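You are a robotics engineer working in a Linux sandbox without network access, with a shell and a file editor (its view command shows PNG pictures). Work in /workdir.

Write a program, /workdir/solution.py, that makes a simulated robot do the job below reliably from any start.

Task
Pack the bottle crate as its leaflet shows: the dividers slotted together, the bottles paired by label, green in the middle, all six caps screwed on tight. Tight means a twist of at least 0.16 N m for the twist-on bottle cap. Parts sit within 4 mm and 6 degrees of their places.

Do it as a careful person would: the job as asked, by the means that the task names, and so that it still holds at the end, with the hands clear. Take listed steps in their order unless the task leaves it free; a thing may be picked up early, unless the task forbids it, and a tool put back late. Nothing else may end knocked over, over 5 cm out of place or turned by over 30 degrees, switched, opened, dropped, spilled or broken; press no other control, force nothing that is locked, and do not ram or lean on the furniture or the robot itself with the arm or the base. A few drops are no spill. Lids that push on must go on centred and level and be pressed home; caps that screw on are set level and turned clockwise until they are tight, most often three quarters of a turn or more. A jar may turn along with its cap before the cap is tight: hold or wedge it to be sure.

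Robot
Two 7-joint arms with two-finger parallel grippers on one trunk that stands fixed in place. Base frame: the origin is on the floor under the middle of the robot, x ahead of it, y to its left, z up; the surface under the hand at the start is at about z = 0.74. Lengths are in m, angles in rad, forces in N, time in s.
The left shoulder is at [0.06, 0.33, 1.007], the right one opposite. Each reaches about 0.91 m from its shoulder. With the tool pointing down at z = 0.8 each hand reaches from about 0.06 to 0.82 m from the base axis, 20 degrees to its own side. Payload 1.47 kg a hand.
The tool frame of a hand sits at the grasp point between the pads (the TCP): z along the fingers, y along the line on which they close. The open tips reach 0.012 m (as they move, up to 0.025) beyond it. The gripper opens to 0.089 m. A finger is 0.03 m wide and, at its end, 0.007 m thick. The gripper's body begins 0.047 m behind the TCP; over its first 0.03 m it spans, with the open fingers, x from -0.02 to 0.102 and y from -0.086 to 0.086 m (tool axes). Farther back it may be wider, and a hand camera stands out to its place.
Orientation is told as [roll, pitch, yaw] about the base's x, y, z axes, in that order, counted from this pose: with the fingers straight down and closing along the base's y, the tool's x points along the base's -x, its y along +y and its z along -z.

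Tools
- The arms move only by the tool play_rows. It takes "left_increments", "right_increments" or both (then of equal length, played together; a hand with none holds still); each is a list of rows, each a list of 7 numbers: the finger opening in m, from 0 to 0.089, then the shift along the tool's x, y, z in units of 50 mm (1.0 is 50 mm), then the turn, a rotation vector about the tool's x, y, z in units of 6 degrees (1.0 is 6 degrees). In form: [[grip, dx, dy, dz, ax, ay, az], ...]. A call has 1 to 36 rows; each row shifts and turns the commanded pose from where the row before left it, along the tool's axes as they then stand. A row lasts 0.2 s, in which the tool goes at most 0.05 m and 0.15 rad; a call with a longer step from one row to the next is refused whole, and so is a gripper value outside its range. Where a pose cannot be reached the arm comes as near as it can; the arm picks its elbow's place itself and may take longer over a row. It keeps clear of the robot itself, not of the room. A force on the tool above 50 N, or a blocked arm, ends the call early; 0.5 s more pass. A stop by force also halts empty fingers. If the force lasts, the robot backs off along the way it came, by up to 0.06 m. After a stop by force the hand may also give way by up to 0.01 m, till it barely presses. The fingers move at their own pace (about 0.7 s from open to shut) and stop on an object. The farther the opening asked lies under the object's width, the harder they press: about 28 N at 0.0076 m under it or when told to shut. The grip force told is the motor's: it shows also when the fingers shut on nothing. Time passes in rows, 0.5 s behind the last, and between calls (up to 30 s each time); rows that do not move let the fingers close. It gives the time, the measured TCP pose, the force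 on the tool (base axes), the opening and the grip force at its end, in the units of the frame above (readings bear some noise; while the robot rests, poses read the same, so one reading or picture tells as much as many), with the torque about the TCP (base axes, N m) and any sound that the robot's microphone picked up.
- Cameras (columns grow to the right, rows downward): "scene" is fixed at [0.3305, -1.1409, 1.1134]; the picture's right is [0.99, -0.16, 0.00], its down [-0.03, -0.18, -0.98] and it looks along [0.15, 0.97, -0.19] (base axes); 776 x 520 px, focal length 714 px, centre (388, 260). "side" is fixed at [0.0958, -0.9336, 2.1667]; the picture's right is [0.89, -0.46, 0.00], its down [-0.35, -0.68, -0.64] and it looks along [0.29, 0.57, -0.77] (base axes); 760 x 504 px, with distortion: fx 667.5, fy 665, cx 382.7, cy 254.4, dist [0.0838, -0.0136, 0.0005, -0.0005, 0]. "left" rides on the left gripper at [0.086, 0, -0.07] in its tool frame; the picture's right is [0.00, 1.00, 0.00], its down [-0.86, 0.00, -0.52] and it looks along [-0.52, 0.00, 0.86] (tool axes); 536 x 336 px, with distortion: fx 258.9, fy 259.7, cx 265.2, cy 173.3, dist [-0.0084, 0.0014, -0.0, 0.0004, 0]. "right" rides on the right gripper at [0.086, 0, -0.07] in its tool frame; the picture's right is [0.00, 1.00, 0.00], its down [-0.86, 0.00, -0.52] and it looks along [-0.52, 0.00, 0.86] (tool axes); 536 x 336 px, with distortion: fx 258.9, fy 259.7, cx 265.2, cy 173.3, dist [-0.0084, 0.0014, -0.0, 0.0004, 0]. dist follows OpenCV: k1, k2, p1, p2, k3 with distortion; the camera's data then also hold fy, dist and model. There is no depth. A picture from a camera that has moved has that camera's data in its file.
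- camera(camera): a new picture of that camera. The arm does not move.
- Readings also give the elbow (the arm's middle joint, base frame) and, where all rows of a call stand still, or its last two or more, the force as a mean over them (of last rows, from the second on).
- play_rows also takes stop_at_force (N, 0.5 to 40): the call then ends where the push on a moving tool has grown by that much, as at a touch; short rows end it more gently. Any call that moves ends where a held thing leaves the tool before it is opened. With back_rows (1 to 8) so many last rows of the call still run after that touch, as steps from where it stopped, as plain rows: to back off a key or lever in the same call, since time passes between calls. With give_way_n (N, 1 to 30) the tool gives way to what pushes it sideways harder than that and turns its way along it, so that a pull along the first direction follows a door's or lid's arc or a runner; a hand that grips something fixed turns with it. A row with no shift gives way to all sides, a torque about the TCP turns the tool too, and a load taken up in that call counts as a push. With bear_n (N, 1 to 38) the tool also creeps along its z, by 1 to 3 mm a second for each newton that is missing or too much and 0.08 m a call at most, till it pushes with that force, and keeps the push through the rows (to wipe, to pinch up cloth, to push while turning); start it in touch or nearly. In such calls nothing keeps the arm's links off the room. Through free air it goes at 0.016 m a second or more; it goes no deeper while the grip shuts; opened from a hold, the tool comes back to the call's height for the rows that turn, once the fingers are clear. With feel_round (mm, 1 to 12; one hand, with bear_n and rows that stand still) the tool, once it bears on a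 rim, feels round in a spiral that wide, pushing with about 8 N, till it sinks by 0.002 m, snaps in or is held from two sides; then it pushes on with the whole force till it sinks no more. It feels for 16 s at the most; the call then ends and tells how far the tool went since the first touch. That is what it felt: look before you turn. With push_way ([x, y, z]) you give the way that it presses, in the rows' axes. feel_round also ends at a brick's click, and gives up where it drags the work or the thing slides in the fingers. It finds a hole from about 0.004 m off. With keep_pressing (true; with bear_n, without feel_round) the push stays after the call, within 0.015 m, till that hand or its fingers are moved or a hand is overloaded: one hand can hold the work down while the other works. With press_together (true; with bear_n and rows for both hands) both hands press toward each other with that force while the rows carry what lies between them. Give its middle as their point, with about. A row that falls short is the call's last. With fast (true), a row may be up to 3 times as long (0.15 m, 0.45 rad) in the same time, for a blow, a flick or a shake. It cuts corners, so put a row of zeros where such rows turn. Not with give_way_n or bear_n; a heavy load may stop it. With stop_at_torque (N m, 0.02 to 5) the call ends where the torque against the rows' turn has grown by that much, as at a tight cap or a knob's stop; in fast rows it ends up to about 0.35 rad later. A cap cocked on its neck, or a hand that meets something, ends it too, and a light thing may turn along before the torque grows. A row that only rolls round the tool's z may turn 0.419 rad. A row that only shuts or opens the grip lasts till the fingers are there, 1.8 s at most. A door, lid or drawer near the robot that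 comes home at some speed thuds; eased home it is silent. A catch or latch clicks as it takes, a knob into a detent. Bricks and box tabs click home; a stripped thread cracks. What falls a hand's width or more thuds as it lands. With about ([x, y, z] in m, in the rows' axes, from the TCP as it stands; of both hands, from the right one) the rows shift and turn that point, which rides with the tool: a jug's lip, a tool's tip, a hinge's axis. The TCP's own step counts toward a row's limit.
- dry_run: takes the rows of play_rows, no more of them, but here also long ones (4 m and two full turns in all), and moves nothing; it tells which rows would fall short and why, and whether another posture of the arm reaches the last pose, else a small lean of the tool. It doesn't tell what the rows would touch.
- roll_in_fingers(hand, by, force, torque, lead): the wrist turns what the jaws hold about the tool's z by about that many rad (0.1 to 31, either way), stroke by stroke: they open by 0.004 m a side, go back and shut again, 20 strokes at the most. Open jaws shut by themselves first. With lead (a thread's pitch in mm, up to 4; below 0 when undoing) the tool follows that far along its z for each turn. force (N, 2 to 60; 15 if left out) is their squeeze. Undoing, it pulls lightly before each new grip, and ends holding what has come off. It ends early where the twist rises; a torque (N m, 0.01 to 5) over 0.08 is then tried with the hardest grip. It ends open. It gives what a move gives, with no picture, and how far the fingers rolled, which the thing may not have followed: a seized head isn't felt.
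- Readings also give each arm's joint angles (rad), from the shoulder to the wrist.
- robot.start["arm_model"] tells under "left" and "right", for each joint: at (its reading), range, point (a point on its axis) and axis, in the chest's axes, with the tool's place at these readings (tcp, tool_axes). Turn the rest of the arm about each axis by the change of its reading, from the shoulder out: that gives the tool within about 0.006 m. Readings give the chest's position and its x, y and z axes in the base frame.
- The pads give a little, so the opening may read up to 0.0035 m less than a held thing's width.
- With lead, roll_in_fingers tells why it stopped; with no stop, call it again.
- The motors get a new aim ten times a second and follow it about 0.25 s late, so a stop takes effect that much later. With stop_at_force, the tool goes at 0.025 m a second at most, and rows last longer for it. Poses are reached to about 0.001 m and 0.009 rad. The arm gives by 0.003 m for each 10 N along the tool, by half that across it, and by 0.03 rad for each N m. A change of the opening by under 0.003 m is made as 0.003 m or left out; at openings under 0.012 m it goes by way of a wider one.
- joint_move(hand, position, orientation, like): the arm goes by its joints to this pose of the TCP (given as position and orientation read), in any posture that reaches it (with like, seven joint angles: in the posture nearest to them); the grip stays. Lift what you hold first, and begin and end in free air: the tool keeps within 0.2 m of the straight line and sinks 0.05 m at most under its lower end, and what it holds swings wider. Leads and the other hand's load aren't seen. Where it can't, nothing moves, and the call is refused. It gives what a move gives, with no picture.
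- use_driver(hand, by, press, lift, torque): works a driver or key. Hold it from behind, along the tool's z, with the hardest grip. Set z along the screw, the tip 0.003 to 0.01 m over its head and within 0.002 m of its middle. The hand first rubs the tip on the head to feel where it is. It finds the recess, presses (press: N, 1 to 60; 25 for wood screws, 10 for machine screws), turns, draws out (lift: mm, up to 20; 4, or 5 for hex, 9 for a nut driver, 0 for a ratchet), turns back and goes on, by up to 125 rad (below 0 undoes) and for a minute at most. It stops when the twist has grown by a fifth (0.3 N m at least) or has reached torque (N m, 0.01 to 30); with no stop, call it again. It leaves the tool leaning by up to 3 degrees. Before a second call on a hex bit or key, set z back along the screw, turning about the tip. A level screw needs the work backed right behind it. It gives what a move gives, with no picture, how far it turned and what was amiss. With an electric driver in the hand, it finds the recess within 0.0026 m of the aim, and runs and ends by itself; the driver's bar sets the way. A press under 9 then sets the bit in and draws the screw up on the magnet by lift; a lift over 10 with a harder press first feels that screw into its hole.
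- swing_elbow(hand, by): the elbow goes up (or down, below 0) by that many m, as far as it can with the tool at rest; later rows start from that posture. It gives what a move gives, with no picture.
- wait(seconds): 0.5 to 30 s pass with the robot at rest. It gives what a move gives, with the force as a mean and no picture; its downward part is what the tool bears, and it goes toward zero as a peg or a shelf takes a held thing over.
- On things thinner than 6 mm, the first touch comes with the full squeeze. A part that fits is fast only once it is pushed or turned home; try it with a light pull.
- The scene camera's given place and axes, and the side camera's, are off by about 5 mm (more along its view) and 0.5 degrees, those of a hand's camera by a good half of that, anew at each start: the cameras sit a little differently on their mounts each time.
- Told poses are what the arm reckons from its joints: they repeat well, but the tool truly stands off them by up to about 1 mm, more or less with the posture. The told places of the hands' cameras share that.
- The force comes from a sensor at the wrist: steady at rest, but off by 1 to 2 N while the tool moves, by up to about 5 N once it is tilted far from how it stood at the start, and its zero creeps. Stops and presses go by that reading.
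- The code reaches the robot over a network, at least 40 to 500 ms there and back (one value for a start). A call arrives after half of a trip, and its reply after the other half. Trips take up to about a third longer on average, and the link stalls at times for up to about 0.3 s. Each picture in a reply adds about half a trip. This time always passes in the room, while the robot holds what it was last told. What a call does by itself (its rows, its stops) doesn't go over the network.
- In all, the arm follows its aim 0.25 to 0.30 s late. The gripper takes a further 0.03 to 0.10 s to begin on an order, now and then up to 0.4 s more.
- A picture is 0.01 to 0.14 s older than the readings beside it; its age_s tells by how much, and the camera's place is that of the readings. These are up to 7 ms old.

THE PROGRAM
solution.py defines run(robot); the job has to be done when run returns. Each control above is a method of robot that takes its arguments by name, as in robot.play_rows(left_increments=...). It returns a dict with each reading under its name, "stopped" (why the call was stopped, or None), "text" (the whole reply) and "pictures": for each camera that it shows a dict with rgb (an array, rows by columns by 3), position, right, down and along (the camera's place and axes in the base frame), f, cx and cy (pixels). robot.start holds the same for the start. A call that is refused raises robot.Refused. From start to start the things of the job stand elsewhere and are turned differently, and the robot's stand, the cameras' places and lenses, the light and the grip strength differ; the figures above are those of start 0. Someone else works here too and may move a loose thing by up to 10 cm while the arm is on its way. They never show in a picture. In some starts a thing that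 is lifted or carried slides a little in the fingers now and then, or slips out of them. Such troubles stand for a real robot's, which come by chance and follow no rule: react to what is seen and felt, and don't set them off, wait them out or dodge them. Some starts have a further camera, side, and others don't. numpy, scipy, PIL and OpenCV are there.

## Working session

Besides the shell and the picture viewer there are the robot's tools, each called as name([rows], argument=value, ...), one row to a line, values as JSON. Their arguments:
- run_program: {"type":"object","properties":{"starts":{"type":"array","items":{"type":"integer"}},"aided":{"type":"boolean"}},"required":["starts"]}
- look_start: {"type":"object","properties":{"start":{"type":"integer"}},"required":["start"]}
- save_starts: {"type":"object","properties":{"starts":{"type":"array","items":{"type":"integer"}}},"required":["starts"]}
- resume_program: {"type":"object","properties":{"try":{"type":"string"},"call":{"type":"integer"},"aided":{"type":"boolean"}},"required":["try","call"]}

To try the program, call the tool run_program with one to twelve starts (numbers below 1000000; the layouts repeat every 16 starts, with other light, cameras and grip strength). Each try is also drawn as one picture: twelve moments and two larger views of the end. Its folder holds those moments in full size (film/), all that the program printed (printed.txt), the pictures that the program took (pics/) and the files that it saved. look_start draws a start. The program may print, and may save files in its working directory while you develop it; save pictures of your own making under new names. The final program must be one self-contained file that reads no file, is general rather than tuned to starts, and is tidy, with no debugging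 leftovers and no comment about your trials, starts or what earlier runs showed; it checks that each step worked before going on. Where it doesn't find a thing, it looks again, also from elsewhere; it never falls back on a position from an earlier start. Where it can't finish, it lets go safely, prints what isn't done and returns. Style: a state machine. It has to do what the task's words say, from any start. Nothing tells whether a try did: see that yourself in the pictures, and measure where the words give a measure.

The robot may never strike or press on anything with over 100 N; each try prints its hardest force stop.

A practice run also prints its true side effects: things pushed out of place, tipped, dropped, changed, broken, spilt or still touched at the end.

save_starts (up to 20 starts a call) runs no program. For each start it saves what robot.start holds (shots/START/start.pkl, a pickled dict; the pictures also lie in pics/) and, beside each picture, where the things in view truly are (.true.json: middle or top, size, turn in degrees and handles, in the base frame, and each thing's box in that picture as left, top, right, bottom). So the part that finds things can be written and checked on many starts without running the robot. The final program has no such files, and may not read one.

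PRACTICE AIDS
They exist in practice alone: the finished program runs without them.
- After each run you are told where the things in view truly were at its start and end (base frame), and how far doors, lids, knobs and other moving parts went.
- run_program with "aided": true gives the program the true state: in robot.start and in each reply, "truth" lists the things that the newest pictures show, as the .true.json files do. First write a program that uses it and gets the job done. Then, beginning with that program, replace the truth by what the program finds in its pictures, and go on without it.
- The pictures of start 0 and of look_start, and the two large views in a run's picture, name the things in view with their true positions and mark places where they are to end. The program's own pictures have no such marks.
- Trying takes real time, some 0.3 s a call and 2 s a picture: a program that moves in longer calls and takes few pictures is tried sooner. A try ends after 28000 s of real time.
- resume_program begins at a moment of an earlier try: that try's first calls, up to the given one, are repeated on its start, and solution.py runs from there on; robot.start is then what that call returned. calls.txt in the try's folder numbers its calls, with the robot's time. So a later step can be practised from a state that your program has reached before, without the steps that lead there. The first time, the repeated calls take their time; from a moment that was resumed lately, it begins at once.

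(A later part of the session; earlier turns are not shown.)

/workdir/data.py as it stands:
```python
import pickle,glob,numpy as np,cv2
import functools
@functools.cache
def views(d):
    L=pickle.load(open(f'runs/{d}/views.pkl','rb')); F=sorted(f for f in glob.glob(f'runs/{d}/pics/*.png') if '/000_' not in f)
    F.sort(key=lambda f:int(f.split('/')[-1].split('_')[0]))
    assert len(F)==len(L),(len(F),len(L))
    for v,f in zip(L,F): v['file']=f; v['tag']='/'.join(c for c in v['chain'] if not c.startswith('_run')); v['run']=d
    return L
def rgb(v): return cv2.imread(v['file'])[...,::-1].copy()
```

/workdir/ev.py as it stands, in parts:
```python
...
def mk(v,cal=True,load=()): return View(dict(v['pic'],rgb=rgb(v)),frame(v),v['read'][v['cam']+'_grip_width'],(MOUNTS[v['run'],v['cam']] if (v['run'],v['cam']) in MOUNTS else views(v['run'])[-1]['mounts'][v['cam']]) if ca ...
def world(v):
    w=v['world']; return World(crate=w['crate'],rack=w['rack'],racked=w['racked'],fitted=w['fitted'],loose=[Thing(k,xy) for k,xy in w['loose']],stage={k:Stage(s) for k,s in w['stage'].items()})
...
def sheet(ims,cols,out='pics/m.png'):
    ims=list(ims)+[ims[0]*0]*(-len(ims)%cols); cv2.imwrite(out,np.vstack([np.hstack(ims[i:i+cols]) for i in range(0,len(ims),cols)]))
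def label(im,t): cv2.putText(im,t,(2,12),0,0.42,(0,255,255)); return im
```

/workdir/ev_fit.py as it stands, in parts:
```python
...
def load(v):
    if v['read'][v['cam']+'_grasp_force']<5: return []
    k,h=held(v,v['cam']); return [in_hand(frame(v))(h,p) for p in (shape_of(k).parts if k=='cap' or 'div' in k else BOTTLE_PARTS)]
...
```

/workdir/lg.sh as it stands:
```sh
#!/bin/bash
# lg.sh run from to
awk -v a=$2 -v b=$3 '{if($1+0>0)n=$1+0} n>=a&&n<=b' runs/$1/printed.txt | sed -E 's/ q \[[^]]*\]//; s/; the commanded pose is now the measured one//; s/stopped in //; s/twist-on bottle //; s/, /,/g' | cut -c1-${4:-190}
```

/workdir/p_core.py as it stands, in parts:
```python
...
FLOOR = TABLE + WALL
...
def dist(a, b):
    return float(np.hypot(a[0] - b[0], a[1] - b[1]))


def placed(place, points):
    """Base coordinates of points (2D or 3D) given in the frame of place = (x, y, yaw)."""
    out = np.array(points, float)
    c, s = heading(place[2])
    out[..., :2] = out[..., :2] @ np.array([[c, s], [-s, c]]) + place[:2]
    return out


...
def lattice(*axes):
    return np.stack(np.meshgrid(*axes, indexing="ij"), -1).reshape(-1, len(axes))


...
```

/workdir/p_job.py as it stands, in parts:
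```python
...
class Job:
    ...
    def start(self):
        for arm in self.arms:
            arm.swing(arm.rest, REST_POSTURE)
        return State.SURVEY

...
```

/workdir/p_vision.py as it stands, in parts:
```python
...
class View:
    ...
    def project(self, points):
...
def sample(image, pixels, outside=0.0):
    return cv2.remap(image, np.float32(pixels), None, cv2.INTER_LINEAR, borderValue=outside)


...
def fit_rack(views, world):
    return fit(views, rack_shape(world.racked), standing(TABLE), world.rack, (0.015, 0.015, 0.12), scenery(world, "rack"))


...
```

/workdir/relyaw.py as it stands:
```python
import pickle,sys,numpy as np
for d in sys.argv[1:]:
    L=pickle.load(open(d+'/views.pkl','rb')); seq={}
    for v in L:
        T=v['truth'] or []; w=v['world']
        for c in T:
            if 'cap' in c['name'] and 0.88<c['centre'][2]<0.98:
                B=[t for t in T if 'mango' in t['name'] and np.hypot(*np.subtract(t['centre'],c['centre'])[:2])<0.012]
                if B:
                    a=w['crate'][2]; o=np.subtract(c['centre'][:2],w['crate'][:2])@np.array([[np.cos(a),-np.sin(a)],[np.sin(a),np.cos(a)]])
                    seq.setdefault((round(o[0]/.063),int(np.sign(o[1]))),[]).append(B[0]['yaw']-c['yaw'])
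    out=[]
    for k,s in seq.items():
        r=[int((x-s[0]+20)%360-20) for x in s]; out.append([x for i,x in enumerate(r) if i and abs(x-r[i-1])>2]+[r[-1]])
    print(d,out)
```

```bash
cd /workdir; Q=1 python3 rep.py runs/017_* | cut -c1-900; python3 relyaw.py runs/017_* 2>&1 | cut -c1-150
```

```text
017_start113 | 199 ow 4 (left hand): the held thing left the tool; the commanded pose is now the measured one | 357 TAKE_CAP: the cap is not seen | see_hold 3 place 6 start_cap 12 centre 5
017_start12 | 135 w 1 (right hand): the held thing left the tool; the commanded pose is now the measured one | 141 w 1 (right hand): the held thing left the tool; the commanded pose is now the measured one | 510 TIGHTEN_CAP: the fingers met something on their way down | see_hold 3 place 6 start_cap 12 centre 2
017_start130 | 147 w 1 (right hand): the held thing left the tool; the commanded pose is now the measured one | 153 w 1 (right hand): the held thing left the tool; the commanded pose is now the measured one | 394  23 (right hand): the held thing left the tool; the commanded pose is now the measured one | 394  23 (right hand): the held thing left the tool; the commanded pose is now the measured one | see_hold 3 place 6 start_cap 12 centre 1
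017_start147 | 155 w 1 (right hand): the held thing left the tool; the commanded pose is now the measured one | 285 TAKE_CAP: the cap is not seen | see_hold 3 place 6 start_cap 12 centre 4
017_start166 | 56 w 5 (right hand): the held thing left the tool; the commanded pose is now the measured one | 165 w 1 (right hand): the held thing left the tool; the commanded pose is now the measured one | 285 ow 4 (left hand): the held thing left the tool; the commanded pose is now the measured one | 390 START_CAP: the left hand fell short by 0.045 m and 1.70 rad | 391 RECOVER: the left hand fell short by 0.038 m and 0.06 rad | 392 RECOVER: the left hand fell short by 0.037 m and 0.05 rad | 393 RECOVER: the left hand fell short by 0.034 m and 0.05 rad | 394 RECOVER: the left hand fell short by 0.034 m and 0.05 rad | 395 RECOVER: the left hand fell short by 0.032 m and 0.05 rad | see_hold 3 place 6 start_cap 5 centre 0
017_start185 | 365 START_CAP: the right hand fell short by 0.020 m and 0.26 rad | 381  11 (right hand): the held thing left the tool; the commanded pose is now the measured one | 381  11 (right hand): the held thing left the tool; the commanded pose is now the measured one | see_hold 3 place 6 start_cap 14 centre 3
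017_start202 |  | see_hold 3 place 6 start_cap 12 centre 4
017_start219 | 178 w 1 (right hand): the held thing left the tool; the commanded pose is now the measured one | 311 TAKE_CAP: the cap is not seen | see_hold 3 place 6 start_cap 12 centre 4
017_start237 | 150 w 1 (right hand): the held thing left the tool; the commanded pose is now the measured one | 156 w 1 (right hand): the held thing left the tool; the commanded pose is now the measured one | see_hold 5 place 8 start_cap 12 centre 3
017_start255 | 54  14 (right hand): the held thing left the tool; the commanded pose is now the measured one | 54  14 (right hand): the held thing left the tool; the commanded pose is now the measured one | 91 SURVEY: not found: cap | 127 SURVEY: not found: cap | 163 SURVEY: not found: cap | 199 SURVEY: not found: cap | 235 SURVEY: not found: cap | 271 SURVEY: not found: cap | 307 SURVEY: not found: cap | see_hold 0 place 0 start_cap 0 centre 0
017_start7 | 113 w 1 (right hand): the held thing left the tool; the commanded pose is now the measured one | 161 w 1 (right hand): the held thing left the tool; the commanded pose is now the measured one | 386  14 (right hand): the held thing left the tool; the commanded pose is now the measured one | 386  14 (right hand): the held thing left the tool; the commanded pose is now the measured one | 409 TAKE_CAP: the fingers met something on their way down | 432 TAKE_CAP: the fingers met something on their way down | 461 TURN_CAP_OVER: it found no way there; nothing moved | 532  12 (right hand): the held thing left the tool; the commanded pose is now the measured one | 532  12 (right hand): the held thing left the tool; the commanded pose is now the measured one | see_hold 3 place 6 start_cap 13 centre 0
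017_start8 | 55  25 (right hand): the held thing left the tool; the commanded pose is now the measured one | 173 w 1 (right hand): the held thing left the tool; the commanded pose is now the measured one | 371 START_CAP: the left hand fell short by 0.041 m and 1.74 rad | 372 RECOVER: the left hand fell short by 0.037 m and 0.06 rad | 373 RECOVER: the left hand fell short by 0.034 m and 0.06 rad | 374 RECOVER: the left hand fell short by 0.033 m and 0.06 rad | 375 RECOVER: the left hand fell short by 0.032 m and 0.06 rad | 376 RECOVER: the left hand fell short by 0.030 m and 0.06 rad | 377 RECOVER: the left hand fell short by 0.029 m and 0.06 rad | see_hold 3 place 6 start_cap 5 centre 0
runs/017_start113 [[155, 179, 179], [160, 180, 181], [162, 179, 180], [156, 179, 180], [157, 180, 180], [155, 179, 179]]
runs/017_start12 [[157, 179, 179], [158, 180, 180], [156, 179, 179], [155, 180, 180], [23, 22], [156, 179, 179]]
runs/017_start130 [[157, 180, 180], [19, 19], [159, 181, 181], [157, 179, 179], [158, 179, 179], [158, 179, 179]]
runs/017_start147 [[158, 180, 180], [14, 14], [163, 178, 178], [156, 180, 180], [158, 180, 180], [158, 179, 179]]
runs/017_start166 [[156, 156], [0], [0]]
runs/017_start185 [[161, 180, 180], [162, 182, 181], [158, 181, 181], [160, 180, 180], [158, 179, 179], [79, 237, 259, 259]]
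runs/017_start202 [[156, 179, 179], [12, 13], [158, 180, 180], [157, 179, 179], [157, 180, 180], [157, 179, 179]]
runs/017_start219 [[158, 180, 180], [157, 179, 180], [163, 182, 182], [158, 181, 181], [160, 182, 182], [160, 180, 180]]
runs/017_start237 [[158, 181, 181], [160, 181, 181], [157, 180, 180], [157, 180, 181], [156, 180, 180], [23, 23]]
runs/017_start255 []
runs/017_start7 [[156, 156], [164, 164], [159, 159], [42, 248, 45, 45], [149, 308, 308]]
runs/017_start8 [[157, 157], [157, 157], [0]]
```

```bash
cd /workdir && ./lg.sh 017_start12 128 142 170; echo; ./lg.sh 017_start166 52 58 170; echo; ./lg.sh 017_start255 50 55 170; ./lg.sh 017_start185 362 382 200 | grep -v survey; cat relyaw.py
```

```text
128 232 fit_divider/stand_divider/settle/move R [0.5387,-0.0272,0.8893] [0,0,-90] F [-0.4,0.4,0.3] T [-0.05,-0.06,0.0] w 0.0029 25.0 
129 237 fit_divider/stand_divider/move R [0.5396,-0.027,0.8114] [0,0,-90] F [-0.4,0.5,0.9] T [-0.1,-0.02,0.0] w 0.0029 24.2 row 17 (right hand): TOUCH
130 238 fit_divider/stand_divider/let_go/jaws R [0.5388,-0.0279,0.8113] [0,0,-90] F [0.1,0.3,0.2] T [-0.03,0.02,0.0] w 0.016 0.0 
131 239 fit_divider/stand_divider/let_go/move R [0.5392,-0.0273,0.8506] [0,0,-90] F [0.3,0.0,0.2] T [0.0,0.04,0.0] w 0.016 0.2 
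132 240 fit_divider/divider_seated/move R [0.5399,-0.0293,0.8548] [0,0,-90] F [0.0,0.3,0.0] T [-0.05,0.0,0.0] w 0.0021 0.1 
133 241 fit_divider/divider_seated/jaws R [0.5399,-0.0293,0.8547] [0,0,-90] F [-0.1,0.3,0.1] T [-0.05,-0.01,0.0] w 0.0021 0.1 
134 244 fit_divider/divider_seated/move R [0.5404,-0.0289,0.8341] [1,0,-90] F [0.1,0.3,2.3] T [-0.05,0.02,0.0] w 0.0 7.5 row 7 (right hand): TOUCH
135 245 fit_divider/divider_seated/move R [0.539,-0.0296,0.8639] [0,0,-90] F [-0.1,0.0,0.1] T [-0.01,0.0,0.0] w 0.0021 0.1 row 1 (right hand): the held thing left the too
FIT_DIVIDER: row 1 (right hand): the held thing left the tool
136 248 recover/clear_hands/park/travel/move R [0.5503,-0.4198,1.0804] [0,0,-90] F [0.0,0.7,-0.4] T [-0.09,-0.01,0.0] w 0.0021 0.0 
137 250 recover/clear_hands/park/swing R [0.5499,-0.4203,1.0803] [0,0,-135] F [-0.2,0.5,0.5] T [-0.08,-0.02,0.0] w 0.0021 0.0 
138 254 recover/divider_seated/travel/move R [0.54,-0.0294,0.8558] [0,0,-90] F [-0.1,0.3,0.2] T [-0.04,-0.02,0.0] w 0.0021 0.0 
139 255 recover/divider_seated/jaws R [0.5399,-0.0294,0.8562] [0,0,-90] F [-0.2,0.0,0.0] T [-0.02,-0.03,0.0] w 0.0021 0.1 
140 257 recover/divider_seated/move R [0.5407,-0.0287,0.8342] [0,0,-90] F [0.0,0.6,1.3] T [-0.06,0.0,0.01] w 0.0 22.3 row 7 (right hand): TOUCH
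141 258 recover/divider_seated/move R [0.5398,-0.0294,0.8648] [0,0,-90] F [-0.2,0.6,0.2] T [-0.08,-0.03,0.0] w 0.0021 0.1 row 1 (right hand): the held thing left the tool
RECOVER: row 1 (right hand): the held thing left the tool
142 262 recover/clear_hands/park/travel/move R [0.5497,-0.4194,1.0805] [0,0,-90] F [-0.2,0.4,0.3] T [-0.06,-0.04,-0.01] w 0.0021 0.0 

52 94 shift/take/reach_down/settle/move R [0.4143,0.0824,0.8007] [0,0,-135] F [0.0,0.2,0.1] T [-0.05,0.01,0.0] w 0.054 0.0 
53 96 set_crate/shift/take/reach_down/move R [0.4145,0.0822,0.7665] [0,0,-135] F [0.0,0.1,0.2] T [-0.01,0.01,0.0] w 0.054 0.0 
54 98 set_crate/shift/take/grasp/jaws R [0.4146,0.0822,0.7667] [0,0,-135] F [0.1,0.1,0.4] T [-0.03,0.02,0.01] w 0.0396 28.2 
55 100 set_crate/shift/take/lift/move R [0.4144,0.082,0.7817] [0,0,-135] F [0.3,0.0,-0.2] T [0.0,0.06,0.0] w 0.0396 27.5 
56 102 set_crate/shift/stand/travel/move R [0.4147,0.0827,0.9161] [0,0,-135] F [0.4,0.1,-0.3] T [-0.03,0.07,0.0] w 0.0 21.9 row 5 (right hand): the held thing left the to
SET_CRATE: row 5 (right hand): the held thing left the tool
57 103 recover/clear_hands/jaws R [0.4146,0.0828,0.9157] [0,0,-135] F [0.4,0.3,-0.4] T [-0.05,0.06,0.0] w 0.012 0.1 
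58 106 recover/clear_hands/park/travel/move R [0.55,-0.4202,1.0805] [0,0,-135] F [0.6,0.1,0.4] T [-0.02,0.1,-0.01] w 0.012 0.0 

50 92 shift/take/reach_down/settle/move R [0.5108,-0.0259,0.8003] [0,0,-4] F [-0.2,0.1,-0.2] T [-0.02,-0.02,-0.01] w 0.054 0.1 
51 95 set_crate/shift/take/reach_down/move R [0.5113,-0.025,0.7666] [0,0,-4] F [-0.1,0.3,-0.1] T [-0.05,-0.01,-0.01] w 0.054 0.1 
52 96 set_crate/shift/take/grasp/jaws R [0.5112,-0.025,0.7667] [0,0,-4] F [-0.2,0.3,0.0] T [-0.05,-0.03,-0.01] w 0.04 22.2 
53 98 set_crate/shift/take/lift/move R [0.511,-0.0257,0.7814] [0,0,-4] F [-0.1,0.4,-0.3] T [-0.07,-0.02,-0.02] w 0.04 21.8 
54 102 set_crate/shift/stand/travel/move R [0.5194,-0.2083,0.9359] [0,0,-2] F [-0.2,0.3,0.0] T [-0.04,-0.03,-0.01] w 0.0 17.7 heard: thud | row 14 (right hand): the held 
SET_CRATE: row 14 (right hand): the held thing left the tool
55 103 recover/clear_hands/jaws R [0.5195,-0.2082,0.936] [0,0,-2] F [-0.2,0.4,0.0] T [-0.05,-0.02,-0.01] w 0.012 0.0 
362 701 take_cap/take/grasp/jaws R [0.4414,-0.2069,0.7672] [0,0,131] F [-0.7,0.3,2.3] T [-0.12,0.08,0.0] w 0.04 27.8 
363 703 take_cap/take/lift/move R [0.4416,-0.2073,0.7818] [0,0,131] F [0.1,0.5,-0.4] T [-0.04,0.0,0.0] w 0.04 28.0 
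364 711 start_cap/travel/move R [0.4384,0.1011,0.992] [0,0,0] F [0.1,0.3,-0.6] T [-0.02,0.0,-0.01] w 0.04 27.5 
365 712 start_cap/travel/move R [0.4381,0.1011,0.992] [0,0,1] F [-0.1,0.5,-0.7] T [-0.05,-0.03,-0.01] w 0.04 27.9 right hand out of reach,approached as far as the arm can: row 1 (row 1: joint 1 at its
START_CAP: the right hand fell short by 0.020 m and 0.26 rad
366 715 recover/clear_hands/park/travel/move R [0.5507,-0.4196,1.0822] [0,0,-27] F [-0.1,1.0,-0.4] T [-0.12,-0.02,-0.03] w 0.04 28.0 
381 745 put_down/stand/travel/move R [0.4905,-0.1984,0.9384] [0,0,-178] F [0.3,0.4,-0.8] T [-0.02,0.03,-0.01] w 0.0 22.5 heard: thud | row 11 (right hand): the held thing left the tool
PUT_DOWN: row 11 (right hand): the held thing left the tool
382 746 recover/clear_hands/jaws R [0.4906,-0.1987,0.9387] [0,0,-178] F [0.2,0.6,-0.6] T [-0.06,0.02,0.0] w 0.012 0.1 
import pickle,sys,numpy as np
for d in sys.argv[1:]:
    L=pickle.load(open(d+'/views.pkl','rb')); seq={}
    for v in L:
        T=v['truth'] or []; w=v['world']
        for c in T:
            if 'cap' in c['name'] and 0.88<c['centre'][2]<0.98:
                B=[t for t in T if 'mango' in t['name'] and np.hypot(*np.subtract(t['centre'],c['centre'])[:2])<0.012]
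                if B:
                    a=w['crate'][2]; o=np.subtract(c['centre'][:2],w['crate'][:2])@np.array([[np.cos(a),-np.sin(a)],[np.sin(a),np.cos(a)]])
                    seq.setdefault((round(o[0]/.063),int(np.sign(o[1]))),[]).append(B[0]['yaw']-c['yaw'])
    out=[]
    for k,s in seq.items():
        r=[int((x-s[0]+20)%360-20) for x in s]; out.append([x for i,x in enumerate(r) if i and abs(x-r[i-1])>2]+[r[-1]])
    print(d,out)
```

```bash
cd /workdir && python3 - <<'E'
from data import *
for d in ('017_start255','017_start7','017_start8','017_start166','017_start185','017_start130','017_start113'):
    seen={}
    print(d)
    first={}
    for v in views(d):
        for t in v['truth'] or []:
            if 'survey' in v['tag'] and (t['tilt']>3 or ('cap' in t['name'] and .7505<t['centre'][2]<.885)) and t['centre'][2]<.95:
                k=(t['name'][-3:],tuple(np.round(t['centre'],2).tolist()),t['tilt'])
                if k not in seen: seen[k]=1; print('  ',v['n'],t['name'],t['centre'],t['tilt'],v['file'].split('/')[-1])
E
./lg.sh 017_start7 383 702 210 | grep -vE "survey|FIT|settle|recover" | cut -c1-215 | head -70
```

```text
017_start255
   59 twist-on bottle cap [0.64, -0.194, 0.755] 156 075_left.png
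017_start7
   391 twist-on bottle cap [0.535, -0.108, 0.748] 180 439_left.png
   537 twist-on bottle cap [0.518, -0.159, 0.748] 180 591_left.png
017_start8
   60 twist-on bottle cap [0.527, -0.233, 0.748] 180 077_left.png
017_start166
   61 twist-on bottle cap [0.386, 0.134, 0.748] 180 077_left.png
017_start185
   386 twist-on bottle cap [0.381, -0.243, 0.748] 180 434_left.png
017_start130
017_start113
383 657 take_cap/take/reach_down/move R [0.5674,-0.2158,0.7667] [0,0,115] F [-0.5,0.4,0.1] T [-0.06,-0.08,0.01] w 0.054 0.0 
384 659 take_cap/take/grasp/jaws R [0.5672,-0.2157,0.7666] [0,0,115] F [-0.4,0.3,0.1] T [-0.05,-0.05,0.01] w 0.0396 27.7 
385 661 take_cap/take/lift/move R [0.5673,-0.2159,0.7822] [0,0,115] F [-0.3,-0.2,-0.9] T [0.03,-0.02,0.02] w 0.0396 27.4 
386 664 start_cap/travel/move R [0.5611,-0.1436,0.9611] [0,0,180] F [-0.5,0.4,-0.1] T [-0.04,-0.08,0.03] w 0.0004 3.2 heard: thud | row 14 (right hand): the held thing left the tool
START_CAP: row 14 (right hand): the held thing left the tool
404 700 take_cap/take/home_in/travel/move R [0.5364,-0.1069,0.9262] [0,0,107] F [-0.2,0.5,-0.3] T [-0.07,-0.04,0.02] w 0.0696 0.0 
405 PIC right take_cap/take/home_in 
406 702 take_cap/take/move R [0.5363,-0.1105,0.8069] [0,0,106] F [-0.6,0.2,0.0] T [-0.02,-0.08,0.01] w 0.054 0.1 
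407 PIC right take_cap/take 
409 705 take_cap/take/reach_down/move R [0.5357,-0.107,0.7701] [0,0,106] F [-0.6,0.1,0.4] T [-0.06,-0.09,0.0] w 0.054 0.1 row 7 (right hand): TOUCH
TAKE_CAP: the fingers met something on their way down
426 735 take_cap/take/home_in/travel/move R [0.5345,-0.1058,0.9277] [0,0,107] F [-0.5,0.3,-0.3] T [-0.05,-0.05,0.01] w 0.0696 0.0 
427 PIC right take_cap/take/home_in 
428 738 take_cap/take/move R [0.5348,-0.1101,0.8072] [0,0,107] F [-0.4,0.1,-0.3] T [-0.02,-0.05,0.01] w 0.0536 0.0 
429 PIC right take_cap/take 
432 742 take_cap/take/reach_down/move R [0.5345,-0.1065,0.7691] [0,0,107] F [-0.7,0.2,-0.1] T [-0.04,-0.09,0.01] w 0.0536 0.0 row 7 (right hand): TOUCH
TAKE_CAP: the fingers met something on their way down
449 774 take_cap/take/home_in/travel/move R [0.5358,-0.1059,0.9277] [0,0,107] F [-0.1,0.2,-0.6] T [-0.04,0.0,0.01] w 0.0696 0.0 
450 PIC right take_cap/take/home_in 
451 776 take_cap/take/move R [0.5347,-0.1068,0.8075] [0,0,107] F [-0.1,0.6,-0.2] T [-0.09,0.0,0.01] w 0.0536 0.1 
452 PIC right take_cap/take 
455 780 take_cap/take/reach_down/move R [0.5345,-0.1062,0.7657] [0,0,107] F [-0.3,0.4,-0.3] T [-0.06,-0.03,0.01] w 0.0536 0.0 
456 782 take_cap/take/grasp/jaws R [0.5344,-0.1063,0.7669] [0,0,107] F [-0.8,0.3,2.4] T [-0.04,-0.04,0.01] w 0.0396 28.0 
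457 784 take_cap/take/lift/move R [0.5339,-0.1062,0.7815] [0,0,107] F [-0.3,0.4,-0.4] T [-0.06,-0.04,0.01] w 0.0396 27.7 
458 791 start_cap/travel/move R [0.54,0.0411,0.9898] [0,0,-25] F [-0.5,0.6,-0.3] T [-0.09,-0.06,0.0] w 0.0396 27.6 
459 793 start_cap/travel/move R [0.5406,0.0608,0.9944] [0,0,5] F [-0.4,0.4,-0.4] T [-0.05,-0.05,0.01] w 0.0396 27.3 
460 PIC right start_cap held? cap [ 1.6  0.3 18.4] tilt 180
461 796 turn_cap_over/face_inward/park/travel/move R [0.5498,-0.4194,1.0788] [0,0,-28] F [-0.3,0.6,-0.1] T [-0.09,-0.04,0.0] w 0.0396 27.9 
TURN_CAP_OVER: it found no way there; nothing moved
477 824 put_down/stand/travel/move R [0.5306,-0.225,0.9363] [0,-1,-172] F [-0.7,0.4,-0.3] T [-0.06,-0.1,0.0] w 0.0396 28.1 
478 831 put_down/stand/move R [0.53,-0.225,0.7668] [0,-1,-172] F [-0.4,0.5,0.1] T [-0.09,-0.06,0.01] w 0.0396 28.0 row 36 (right hand): TOUCH
479 832 put_down/stand/let_go/jaws R [0.53,-0.225,0.7668] [0,-1,-172] F [-0.4,0.6,-0.2] T [-0.08,-0.04,0.02] w 0.0529 0.0 
480 834 put_down/stand/let_go/move R [0.5299,-0.2246,0.8069] [0,-1,-172] F [-0.3,0.4,-0.4] T [-0.07,-0.03,0.01] w 0.0529 0.1 
481 836 take/use/park/travel/move R [0.5498,-0.4197,1.0801] [0,0,-172] F [-0.3,1.0,-1.1] T [-0.15,-0.03,0.01] w 0.0529 0.0 
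482 839 take_cap/take/use/park/swing R [0.5499,-0.4197,1.0797] [0,0,-135] F [-0.3,0.6,-0.3] T [-0.08,-0.03,0.01] w 0.0529 0.0 
483 842 take_cap/take/home_in/travel/move R [0.5311,-0.2259,0.9271] [0,0,-130] F [-0.2,0.6,-0.5] T [-0.1,-0.02,0.01] w 0.0696 0.0 
484 PIC right take_cap/take/home_in 
485 845 take_cap/take/move R [0.5305,-0.2261,0.8071] [0,0,-130] F [-0.5,0.7,0.0] T [-0.1,-0.06,0.01] w 0.0536 0.1 
486 PIC right take_cap/take 
489 849 take_cap/take/reach_down/move R [0.5307,-0.2258,0.7671] [0,0,-130] F [-0.2,0.8,-0.1] T [-0.12,-0.01,0.01] w 0.0536 0.0 
490 850 take_cap/take/grasp/jaws R [0.5304,-0.2261,0.7672] [0,0,-130] F [0.0,0.5,-0.3] T [-0.08,0.01,0.01] w 0.04 27.4 
491 852 take_cap/take/lift/move R [0.5309,-0.2268,0.7824] [0,0,-130] F [-0.5,0.5,-0.3] T [-0.07,-0.06,0.0] w 0.04 27.7 
492 857 start_cap/travel/move R [0.5397,0.06,0.9963] [0,0,4] F [0.0,0.8,-0.2] T [-0.09,0.02,0.02] w 0.04 28.1 
493 PIC right start_cap held? cap [ 1.7  0.1 19.3] tilt 180
494 861 turn_cap_over/face_inward/park/travel/move R [0.551,-0.4197,1.0805] [0,0,-27] F [-0.3,0.8,0.3] T [-0.1,-0.03,0.01] w 0.0396 26.7 
495 863 turn_cap_over/face_inward/swing R [0.5204,-0.3294,1.0497] [-79,90,-169] F [-0.2,0.8,-0.1] T [0.03,0.02,-0.02] w 0.0396 26.2 
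496 865 turn_cap_over/face_inward/swing L [0.5197,0.3298,1.0504] [-1,90,89] F [-0.1,-1.1,-1.0] T [-0.2,0.04,0.07] w 0.0888 0.0 
500 874 turn_cap_over/roll L [0.5197,-0.1011,1.0206] [90,0,180] F [-0.3,-1.1,-1.0] T [-0.2,0.05,0.1] w 0.0555 0.1 
502 878 turn_cap_over/move R [0.5205,-0.1393,1.0202] [-97,90,173] F [-0.4,0.8,-0.1] T [0.02,0.01,-0.06] w 0.0396 26.1 
503 880 turn_cap_over/grasp/jaws L [0.5199,-0.1008,1.021] [90,0,-180] F [-0.4,-0.6,2.1] T [-0.18,0.07,0.07] w 0.0396 28.2 
504 880 turn_cap_over/jaws R [0.5206,-0.1397,1.0203] [-20,90,-110] F [-0.6,0.9,-0.3] T [0.04,0.02,-0.09] w 0.0555 0.0 
505 882 turn_cap_over/draw_back/move R [0.5209,-0.2399,1.0199] [-13,90,-103] F [-0.5,0.7,0.0] T [0.01,0.02,-0.07] w 0.0555 0.0 
506 886 start_cap/use/park/travel/move R [0.5497,-0.4212,1.08] [0,0,-90] F [-0.4,0.6,0.0] T [-0.08,-0.05,0.02] w 0.0555 0.1 
507 888 start_cap/use/park/swing R [0.5504,-0.4199,1.08] [0,0,-135] F [-0.2,0.8,-0.4] T [-0.11,-0.02,0.01] w 0.0555 0.1 
508 897 start_cap/travel/move L [0.5351,0.0186,1.0015] [0,23,-118] F [0.0,-1.2,-0.8] T [0.23,-0.03,0.02] w 0.0396 27.7 
509 899 start_cap/travel/move L [0.5402,0.0612,0.9954] [0,0,-65] F [0.3,-0.9,-1.1] T [0.14,0.02,-0.01] w 0.0396 28.0 
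510 PIC left start_cap held? cap [ 1.7  0.5 21.4] tilt 0
514 905 start_cap/move L [0.5378,0.0604,0.914] [0,0,-66] F [-0.3,-1.3,-0.5] T [0.16,-0.05,0.0] w 0.0396 27.7 row 11 (left hand): TOUCH
515 909 start_cap/roll L [0.5381,0.0607,0.9118] [0,0,54] F [-1.0,-0.3,4.5] T [0.16,0.04,0.04] w 0.0396 27.7 
516 910 start_cap/leave_in_cell/let_go/jaws L [0.5379,0.0608,0.9118] [0,0,54] F [0.0,-1.1,-1.0] T [0.16,-0.01,0.0] w 0.0529 0.1 
517 911 start_cap/leave_in_cell/let_go/move L [0.5377,0.0617,0.9485] [0,0,54] F [0.1,-0.8,-1.1] T [0.13,0.0,-0.01] w 0.0529 0.1 
518 912 start_cap/leave_in_cell/move L [0.5381,0.0613,1.0029] [0,0,54] F [0.0,-0.9,-1.2] T [0.14,-0.01,-0.01] w 0.0888 0.0 
519 PIC left start_cap/leave_in_cell 
520 915 take/use/park/travel/move L [0.551,0.4206,1.0758] [0,0,54] F [0.1,-1.3,-0.5] T [0.18,0.0,-0.01] w 0.0888 0.0 
521 918 take_cap/take/use/park/swing L [0.5502,0.4204,1.0792] [0,0,135] F [0.2,-1.0,-0.7] T [0.16,0.02,-0.01] w 0.0888 0.1 
522 920 take_cap/take/home_in/travel/move R [0.4564,-0.2559,0.9263] [0,0,-132] F [-0.6,0.4,0.0] T [-0.06,-0.07,0.01] w 0.0696 0.0 
523 PIC right take_cap/take/home_in 
524 923 take_cap/take/move R [0.4565,-0.2559,0.806] [0,0,-132] F [-0.6,0.3,0.4] T [-0.05,-0.08,0.0] w 0.0536 0.2 
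525 PIC right take_cap/take 
529 928 take_cap/take/reach_down/move R [0.456,-0.2552,0.7667] [0,0,-132] F [-0.6,0.8,0.0] T [-0.11,-0.08,0.0] w 0.0536 0.1 
```

```bash
cd /workdir; ./lg.sh 017_start7 530 702 250 | grep -E "^[A-Z_]+:|While|Not done|out of reach" | cut -c1-250 | head -14; grep -E "^(40[789]|43[012]|45[2-5]) " -A1 runs/017_start7/printed.txt | grep -E "FIT|settle|reach_down" | cut -c1-200; grep -hE "turn_cap_over/(roll|draw)|start_cap/travel/move L" runs/017_start{7,8,166}/printed.txt | sed -E 's/ F \[.* q / q /' | cut -c1-170
```

```text
START_CAP: row 12 (right hand): the held thing left the tool
TAKE_CAP: no hand can get at the cap
TAKE_CAP: no hand can get at the cap
TAKE_CAP: no hand can get at the cap
TAKE_CAP: no hand can get at the cap
TAKE_CAP: no hand can get at the cap
TAKE_CAP: no hand can get at the cap
TAKE_CAP: no hand can get at the cap
TAKE_CAP: no hand can get at the cap
Not done: 0 dividers to fit,0 bottles to place,6 caps to screw tight,and the last check.
   FIT cap [ 0.535  -0.1071] sup 0.90 doubt 0.13 twist-on bottle cap err [-0.   0.9]
408 703 take_cap/take/reach_down/settle/move R [0.5352, -0.1076, 0.8004] [0, 0, 106] F [-0.5, 0.5, -0.1] T [-0.07, -0.07, 0.01] w 0.054 0.0 q [-0.2, 0.5, 0.7, 2.0, -0.5, 0.8, 2.1] 
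409 705 take_cap/take/reach_down/move R [0.5357, -0.107, 0.7701] [0, 0, 106] F [-0.6, 0.1, 0.4] T [-0.06, -0.09, 0.0] w 0.054 0.1 q [-0.2, 0.6, 0.7, 2.0, -0.6, 0.7, 2.1] stopped in row 7 (right hand):
430 739 take_cap/take/reach_down/settle/move R [0.5344, -0.1059, 0.8022] [0, 0, 107] F [-0.6, 0.2, -0.3] T [-0.03, -0.08, 0.02] w 0.054 0.1 q [-0.4, 0.6, 0.9, 2.0, -0.6, 0.8, 2.1] 
431 740 take_cap/take/reach_down/settle/move R [0.5346, -0.107, 0.8004] [0, 0, 107] F [-0.2, 0.6, -0.1] T [-0.09, -0.02, 0.01] w 0.0536 0.2 q [-0.4, 0.6, 0.9, 2.0, -0.6, 0.9, 2.1] 
432 742 take_cap/take/reach_down/move R [0.5345, -0.1065, 0.7691] [0, 0, 107] F [-0.7, 0.2, -0.1] T [-0.04, -0.09, 0.01] w 0.0536 0.0 q [-0.3, 0.7, 0.8, 2.0, -0.7, 0.8, 2.2] stopped in row 7 (right ha
   FIT cap [ 0.5349 -0.1071] sup 0.89 doubt 0.13 twist-on bottle cap err [-0.1  0.9]
453 777 take_cap/take/reach_down/settle/move R [0.5349, -0.107, 0.8027] [0, 0, 107] F [-0.5, 1.0, -0.6] T [-0.15, -0.06, 0.02] w 0.054 0.0 q [-1.8, -0.7, 2.2, 2.0, 0.7, 0.9, 1.2] 
454 778 take_cap/take/reach_down/settle/move R [0.5347, -0.1066, 0.8006] [0, 0, 107] F [-0.3, 1.5, -0.7] T [-0.2, 0.0, 0.01] w 0.054 0.1 q [-1.8, -0.7, 2.2, 2.0, 0.7, 0.9, 1.2] 
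455 780 take_cap/take/reach_down/move R [0.5345, -0.1062, 0.7657] [0, 0, 107] F [-0.3, 0.4, -0.3] T [-0.06, -0.03, 0.01] w 0.0536 0.0 q [-1.9, -0.7, 2.2, 2.0, 0.8, 0.8, 1.2] 
500 874 turn_cap_over/roll L [0.5197, -0.1011, 1.0206] [90, 0, 180] q [-0.0, 0.4, 0.5, 2.0, 1.8, 1.1, -0.9] 
505 882 turn_cap_over/draw_back/move R [0.5209, -0.2399, 1.0199] [-13, 90, -103] q [-0.5, 0.3, 0.1, 2.0, 1.3, 1.8, -2.4] 
508 897 start_cap/travel/move L [0.5351, 0.0186, 1.0015] [0, 23, -118] q [1.6, 1.1, -1.7, 1.4, 0.8, 1.6, 1.2] 
509 899 start_cap/travel/move L [0.5402, 0.0612, 0.9954] [0, 0, -65] q [1.5, 1.1, -1.7, 1.6, 1.1, 1.7, 1.9] 
567 996 turn_cap_over/roll L [0.5198, -0.1006, 1.02] [90, 0, -180] q [-0.0, 0.4, 0.5, 2.0, 1.8, 1.1, -0.9] 
574 1006 turn_cap_over/draw_back/move R [0.5197, -0.2394, 1.0202] [-6, 90, -97] q [-0.5, 0.3, 0.1, 2.1, 1.3, 1.8, -2.4] 
577 1020 start_cap/travel/move L [0.504, -0.0383, 1.0017] [0, 22, -122] q [1.7, 1.1, -1.7, 1.4, 0.8, 1.6, 1.3] 
578 1022 start_cap/travel/move L [0.4989, -0.0184, 0.9957] [0, 0, -74] q [1.6, 1.1, -1.7, 1.5, 1.1, 1.7, 1.9] 
362 685 turn_cap_over/roll L [0.5204, -0.1007, 1.0191] [90, 0, 180] q [-0.0, 0.4, 0.5, 2.0, 1.8, 1.1, -0.9] 
367 695 turn_cap_over/draw_back/move R [0.5201, -0.2393, 1.0208] [17, 90, -73] q [-0.5, 0.3, 0.1, 2.0, 1.3, 1.8, -2.4] 
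370 709 start_cap/travel/move L [0.5464, -0.0628, 1.0064] [0, 42, -164] q [0.8, 1.2, 1.0, 0.4, 1.5, -1.6, -1.8] left hand out of reach, approached as far as the arm can: 
371 710 start_cap/travel/move L [0.5458, -0.0619, 1.0061] [0, 42, -164] q [0.8, 1.2, 1.0, 0.4, 1.5, -1.6, -1.8] left hand out of reach, approached as far as the arm can: 
381 667 turn_cap_over/roll L [0.52, -0.1017, 1.0201] [90, 0, -180] q [-0.0, 0.4, 0.5, 2.0, 1.8, 1.1, -0.9] 
386 676 turn_cap_over/draw_back/move R [0.5196, -0.2392, 1.0204] [-30, 90, -120] q [-0.5, 0.3, 0.1, 2.1, 1.3, 1.8, -2.4] 
389 690 start_cap/travel/move L [0.5429, -0.0526, 1.007] [0, 41, -162] q [0.8, 1.1, 0.8, 0.4, 1.7, -1.6, -1.8] left hand out of reach, approached as far as the arm can: r
390 691 start_cap/travel/move L [0.5433, -0.0517, 1.0058] [0, 41, -161] q [0.8, 1.1, 0.8, 0.4, 1.7, -1.6, -1.7] left hand out of reach, approached as far as the arm can: 
```

```bash
cd /workdir && python3 - <<'E'
from ev import *
ims=[]
for d,ns in (('017_start7',[405,407]),('017_start255',None)):
    V=views(d)
    if ns is None:
        c=[v for v in V if 55<v['n']<95 and v['cam']=='right']; c.sort(key=lambda v:dist(v['pic']['position'],(.64,-.194))); S=c[:2]
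    else: S=[v for v in V if v['n'] in ns]
    for v in S: ims.append(label(rgb(v)[...,::-1].copy(),f"{d} {v['n']}"))
sheet(ims,2)
E
cat kin.py | head -60; python3 -c "
import pickle;s=pickle.load(open('shots/0/start.pkl','rb'));m=s['arm_model'];print(m['left'].keys() if hasattr(m['left'],'keys') else type(m['left']));print(m['left'])" | cut -c1-1800
```

```text
import numpy as np
from scipy.spatial.transform import Rotation as Rot
def fk(m,q):
    R=np.eye(3); t=np.zeros(3); pts=[]; ax=[]
    for i in range(7):
        p=np.array(m['point'][i]); pts.append(R@p+t+[0,0,1.007]); ax.append(R@m['axis'][i])
        Q=Rot.from_rotvec(np.array(m['axis'][i])*(q[i]-m['at'][i])).as_matrix()
        t=t+R@(p-Q@p); R=R@Q
    return np.array(pts),R@m['tcp']+t+[0,0,1.007],R@np.array(m['tool_axes']).T,np.array(ax)
dict_keys(['at', 'range', 'point', 'axis', 'slides', 'tcp', 'tool_axes'])
{'at': [1.31999, -0.51033, -0.97948, 2.1492, -0.43197, 1.31877, -2.62201], 'range': [[-3.05433, 3.05433], [-2.02458, 2.05949], [-3.05433, 3.05433], [-0.05236, 3.15905], [-3.05433, 3.05433], [-1.65806, 3.10669], [-3.05433, 3.05433]], 'point': [[0.06, 0.33, 0.0], [0.06, 0.33, 0.0], [0.0245, 0.4686, 0.2557], [0.073, 0.4547, 0.27], [0.3923, 0.3095, 0.2528], [0.3923, 0.3095, 0.2528], [0.4583, 0.2718, 0.1558]], 'axis': [[0.0, 0.0, -1.0], [0.9687, 0.2481, 0.0], [0.1212, -0.4731, -0.8726], [0.3602, 0.8401, -0.4055], [-0.8408, 0.4807, 0.2491], [0.4963, 0.8681, 0.0], [-0.0002, 0.0001, 1.0]], 'slides': [False, False, False, False, False, False, False], 'tcp': [0.4584, 0.2718, 0.006], 'tool_axes': [[-1.0, -0.0003, -0.0002], [-0.0003, 1.0, -0.0001], [0.0002, -0.0001, -1.0]]}
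```

View /workdir/pics/m.png

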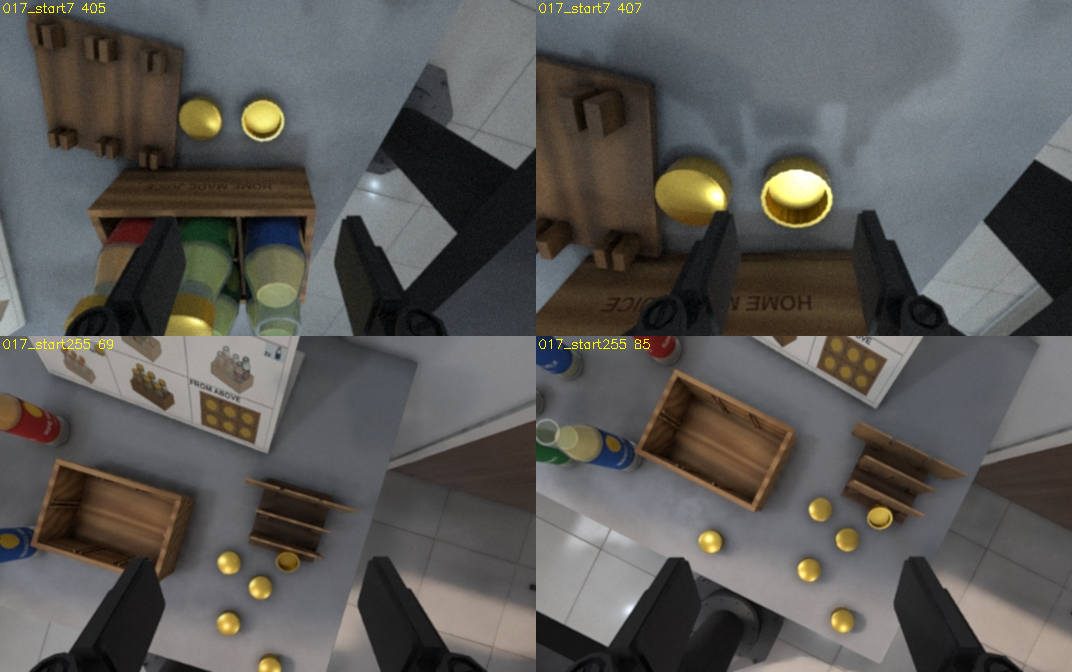

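```bash
cd /workdir && sed -i 's/0.88<c\[.centre.\]\[2\]<0.98:/0.88<c["centre"][2]<0.99 and c["tilt"]<10:/' relyaw.py && python3 relyaw.py runs/017_start{12,130,147,202,237,185} && python3 - <<'E'
from ev import *
ims=[]
V=views('017_start7')
for n in (405,427):
    v=[v for v in V if v['n']==n][0]; x=mk(v); w=world(v); r=fit_rack([x],w); print(w.rack,r.values,r.support)
    for z in (FLOOR,FLOOR+0.018):
        g=lattice(np.arange(-.08,.08,.0004),np.arange(-.08,.08,.0004),[z]); px=x.project(placed(r.values,g)).reshape(400,400,2)
        im=np.uint8(np.clip(sample(x.rgb,px)*1.8,0,255))[...,::-1].copy()
        for k in range(0,400,25): cv2.line(im,(k,0),(k,6 if k%100 else 14),(0,255,255)); cv2.line(im,(0,k),(6 if k%100 else 14,k),(0,255,255))
        ims.append(im)
    break
sheet(ims,2)
E
```

```text
runs/017_start12 [[157, 179, 179], [158, 180, 180], [156, 179, 179], [155, 180, 180], [156, 179, 178], [156, 179, 179]]
runs/017_start130 [[157, 180, 180], [19, 19], [159, 181, 181], [157, 179, 179], [158, 179, 179], [158, 179, 179]]
runs/017_start147 [[158, 180, 180], [14, 14], [163, 178, 178], [156, 180, 180], [158, 180, 180], [158, 179, 179]]
runs/017_start202 [[156, 179, 179], [12, 13], [158, 180, 180], [157, 179, 179], [157, 180, 180], [157, 179, 179]]
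runs/017_start237 [[158, 181, 181], [160, 181, 181], [157, 180, 180], [157, 180, 181], [156, 180, 180], [158, 181, 181]]
runs/017_start185 [[161, 180, 180], [162, 182, 181], [158, 181, 181], [160, 180, 180], [158, 179, 179], [158, 180, 180]]
[ 0.68 -0.08  0.05] [ 0.68 -0.09  0.05] 0.6890243902439024
```

View /workdir/pics/m.png

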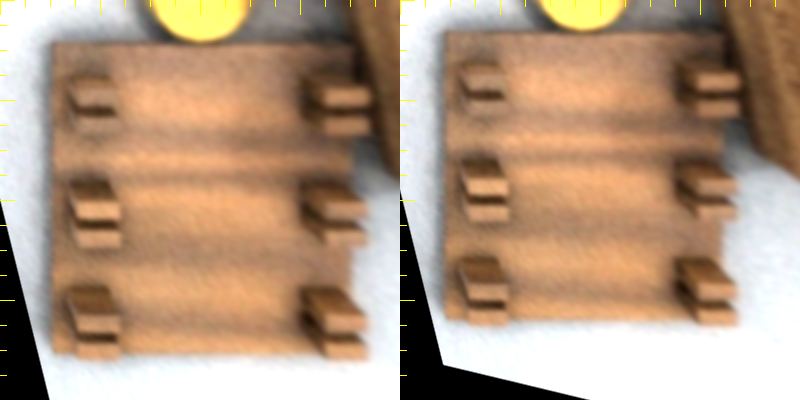

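```bash
cd /workdir && grep -E "^(50[7-9]|510) " runs/017_start12/printed.txt | cut -c1-230; python3 - <<'E'
s=open('relyaw.py').read()
s=s.replace("seq={}\n","seq={}; known=[]\n").replace("        for c in T:\n","        known=[t for t in T if 'mango' in t['name']]+known[:300]\n        for c in T:\n").replace("B=[t for t in T if 'mango'","B=[t for t in known if 'mango'")
open('relyaw.py','w').write(s)
E
python3 relyaw.py runs/017_start{130,147,202}; grep -hE "place_bottle/move.*TOUCH|bottle in the fingers|PIC left place_bottle/home" runs/017_start237/printed.txt | cut -c1-150 | sed -E 's/ F \[.*//' | head -20
```

```text
507 884 tighten_cap/grasp/jaws R [0.5125, -0.0486, 0.8697] [74, 90, -16] F [0.6, 1.1, 2.4] T [0.14, -0.12, 0.13] w 0.0471 27.6 q [-0.2, 0.6, 0.3, 2.1, 1.5, 1.4, -2.7] 
508 PIC left tighten_cap 
509 886 tighten_cap/reach_down/settle/move L [0.5154, -0.0331, 0.9454] [0, 0, -58] F [-0.2, 0.0, 0.1] T [-0.01, -0.01, 0.01] w 0.0517 0.0 q [0.7, 0.4, 0.0, 1.6, -0.0, 1.2, 2.8] 
510 888 tighten_cap/reach_down/move L [0.5156, -0.0336, 0.92] [0, 0, -58] F [-0.8, 0.4, 1.1] T [0.0, -0.01, 0.04] w 0.0517 0.1 q [0.7, 0.4, 0.0, 1.6, -0.0, 1.1, 2.8] stopped in row 7 (left hand): TOUCH
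runs/017_start130 [[157, 180, 180], [19, 19], [159, 181, 181], [157, 179, 179], [158, 179, 179], [158, 179, 179]]
runs/017_start147 [[158, 180, 180], [14, 14], [163, 178, 178], [156, 180, 180], [158, 180, 180], [158, 179, 179]]
runs/017_start202 [[156, 179, 179], [169, 181, 182], [158, 180, 180], [157, 179, 179], [157, 180, 180], [157, 179, 179]]
188 PIC left place_bottle/home_in held? ripe mango bottle [-21.8   0.7  72.3] tilt 1
192 342 place_bottle/move L [0.6028, -0.0702, 0.8976] [0, 20, 144]
205 PIC left place_bottle/home_in held? ripe mango bottle [-21.6  -0.1  73.2] tilt 1
210 367 place_bottle/move L [0.6054, -0.0053, 0.8993] [0, 20, 114]
222 PIC left place_bottle/home_in held? green mango bottle [-21.4   1.7  72.2] tilt 0
227 391 place_bottle/move L [0.5405, -0.073, 0.8978] [0, 20, 174]
241 PIC left place_bottle/home_in held? green mango bottle [-35.4   0.1  70.7] tilt 4
244 414 place_bottle/move L [0.5372, -0.0111, 0.9605] [0, 30, 179]
   FIT green bottle in the fingers [0.0111 0.1468 0.6238] sup 0.69 doubt 0.57 
252 PIC left place_bottle/home_in held? green mango bottle [-36.8  -0.2  70.7] tilt 1
256 433 place_bottle/move L [0.5336, -0.0095, 0.9002] [0, 36, 179]
268 PIC left place_bottle/home_in held? mango milk bottle [-22.7   0.8  71.8] tilt 3
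271 451 place_bottle/move L [0.4776, -0.0719, 0.9625] [0, 20, 171]
   FIT blue bottle in the fingers [0.0079 0.1451 0.4004] sup 0.57 doubt 0.46 
279 PIC left place_bottle/home_in held? mango milk bottle [-23.    0.5  72.4] tilt 0
283 470 place_bottle/move L [0.4745, -0.072, 0.8974] [0, 23, 171]
295 PIC left place_bottle/home_in held? mango milk bottle [-22.3  -0.1  72.1] tilt 2
298 493 place_bottle/move L [0.4761, -0.01, 0.8975] [0, 20, 175]
```

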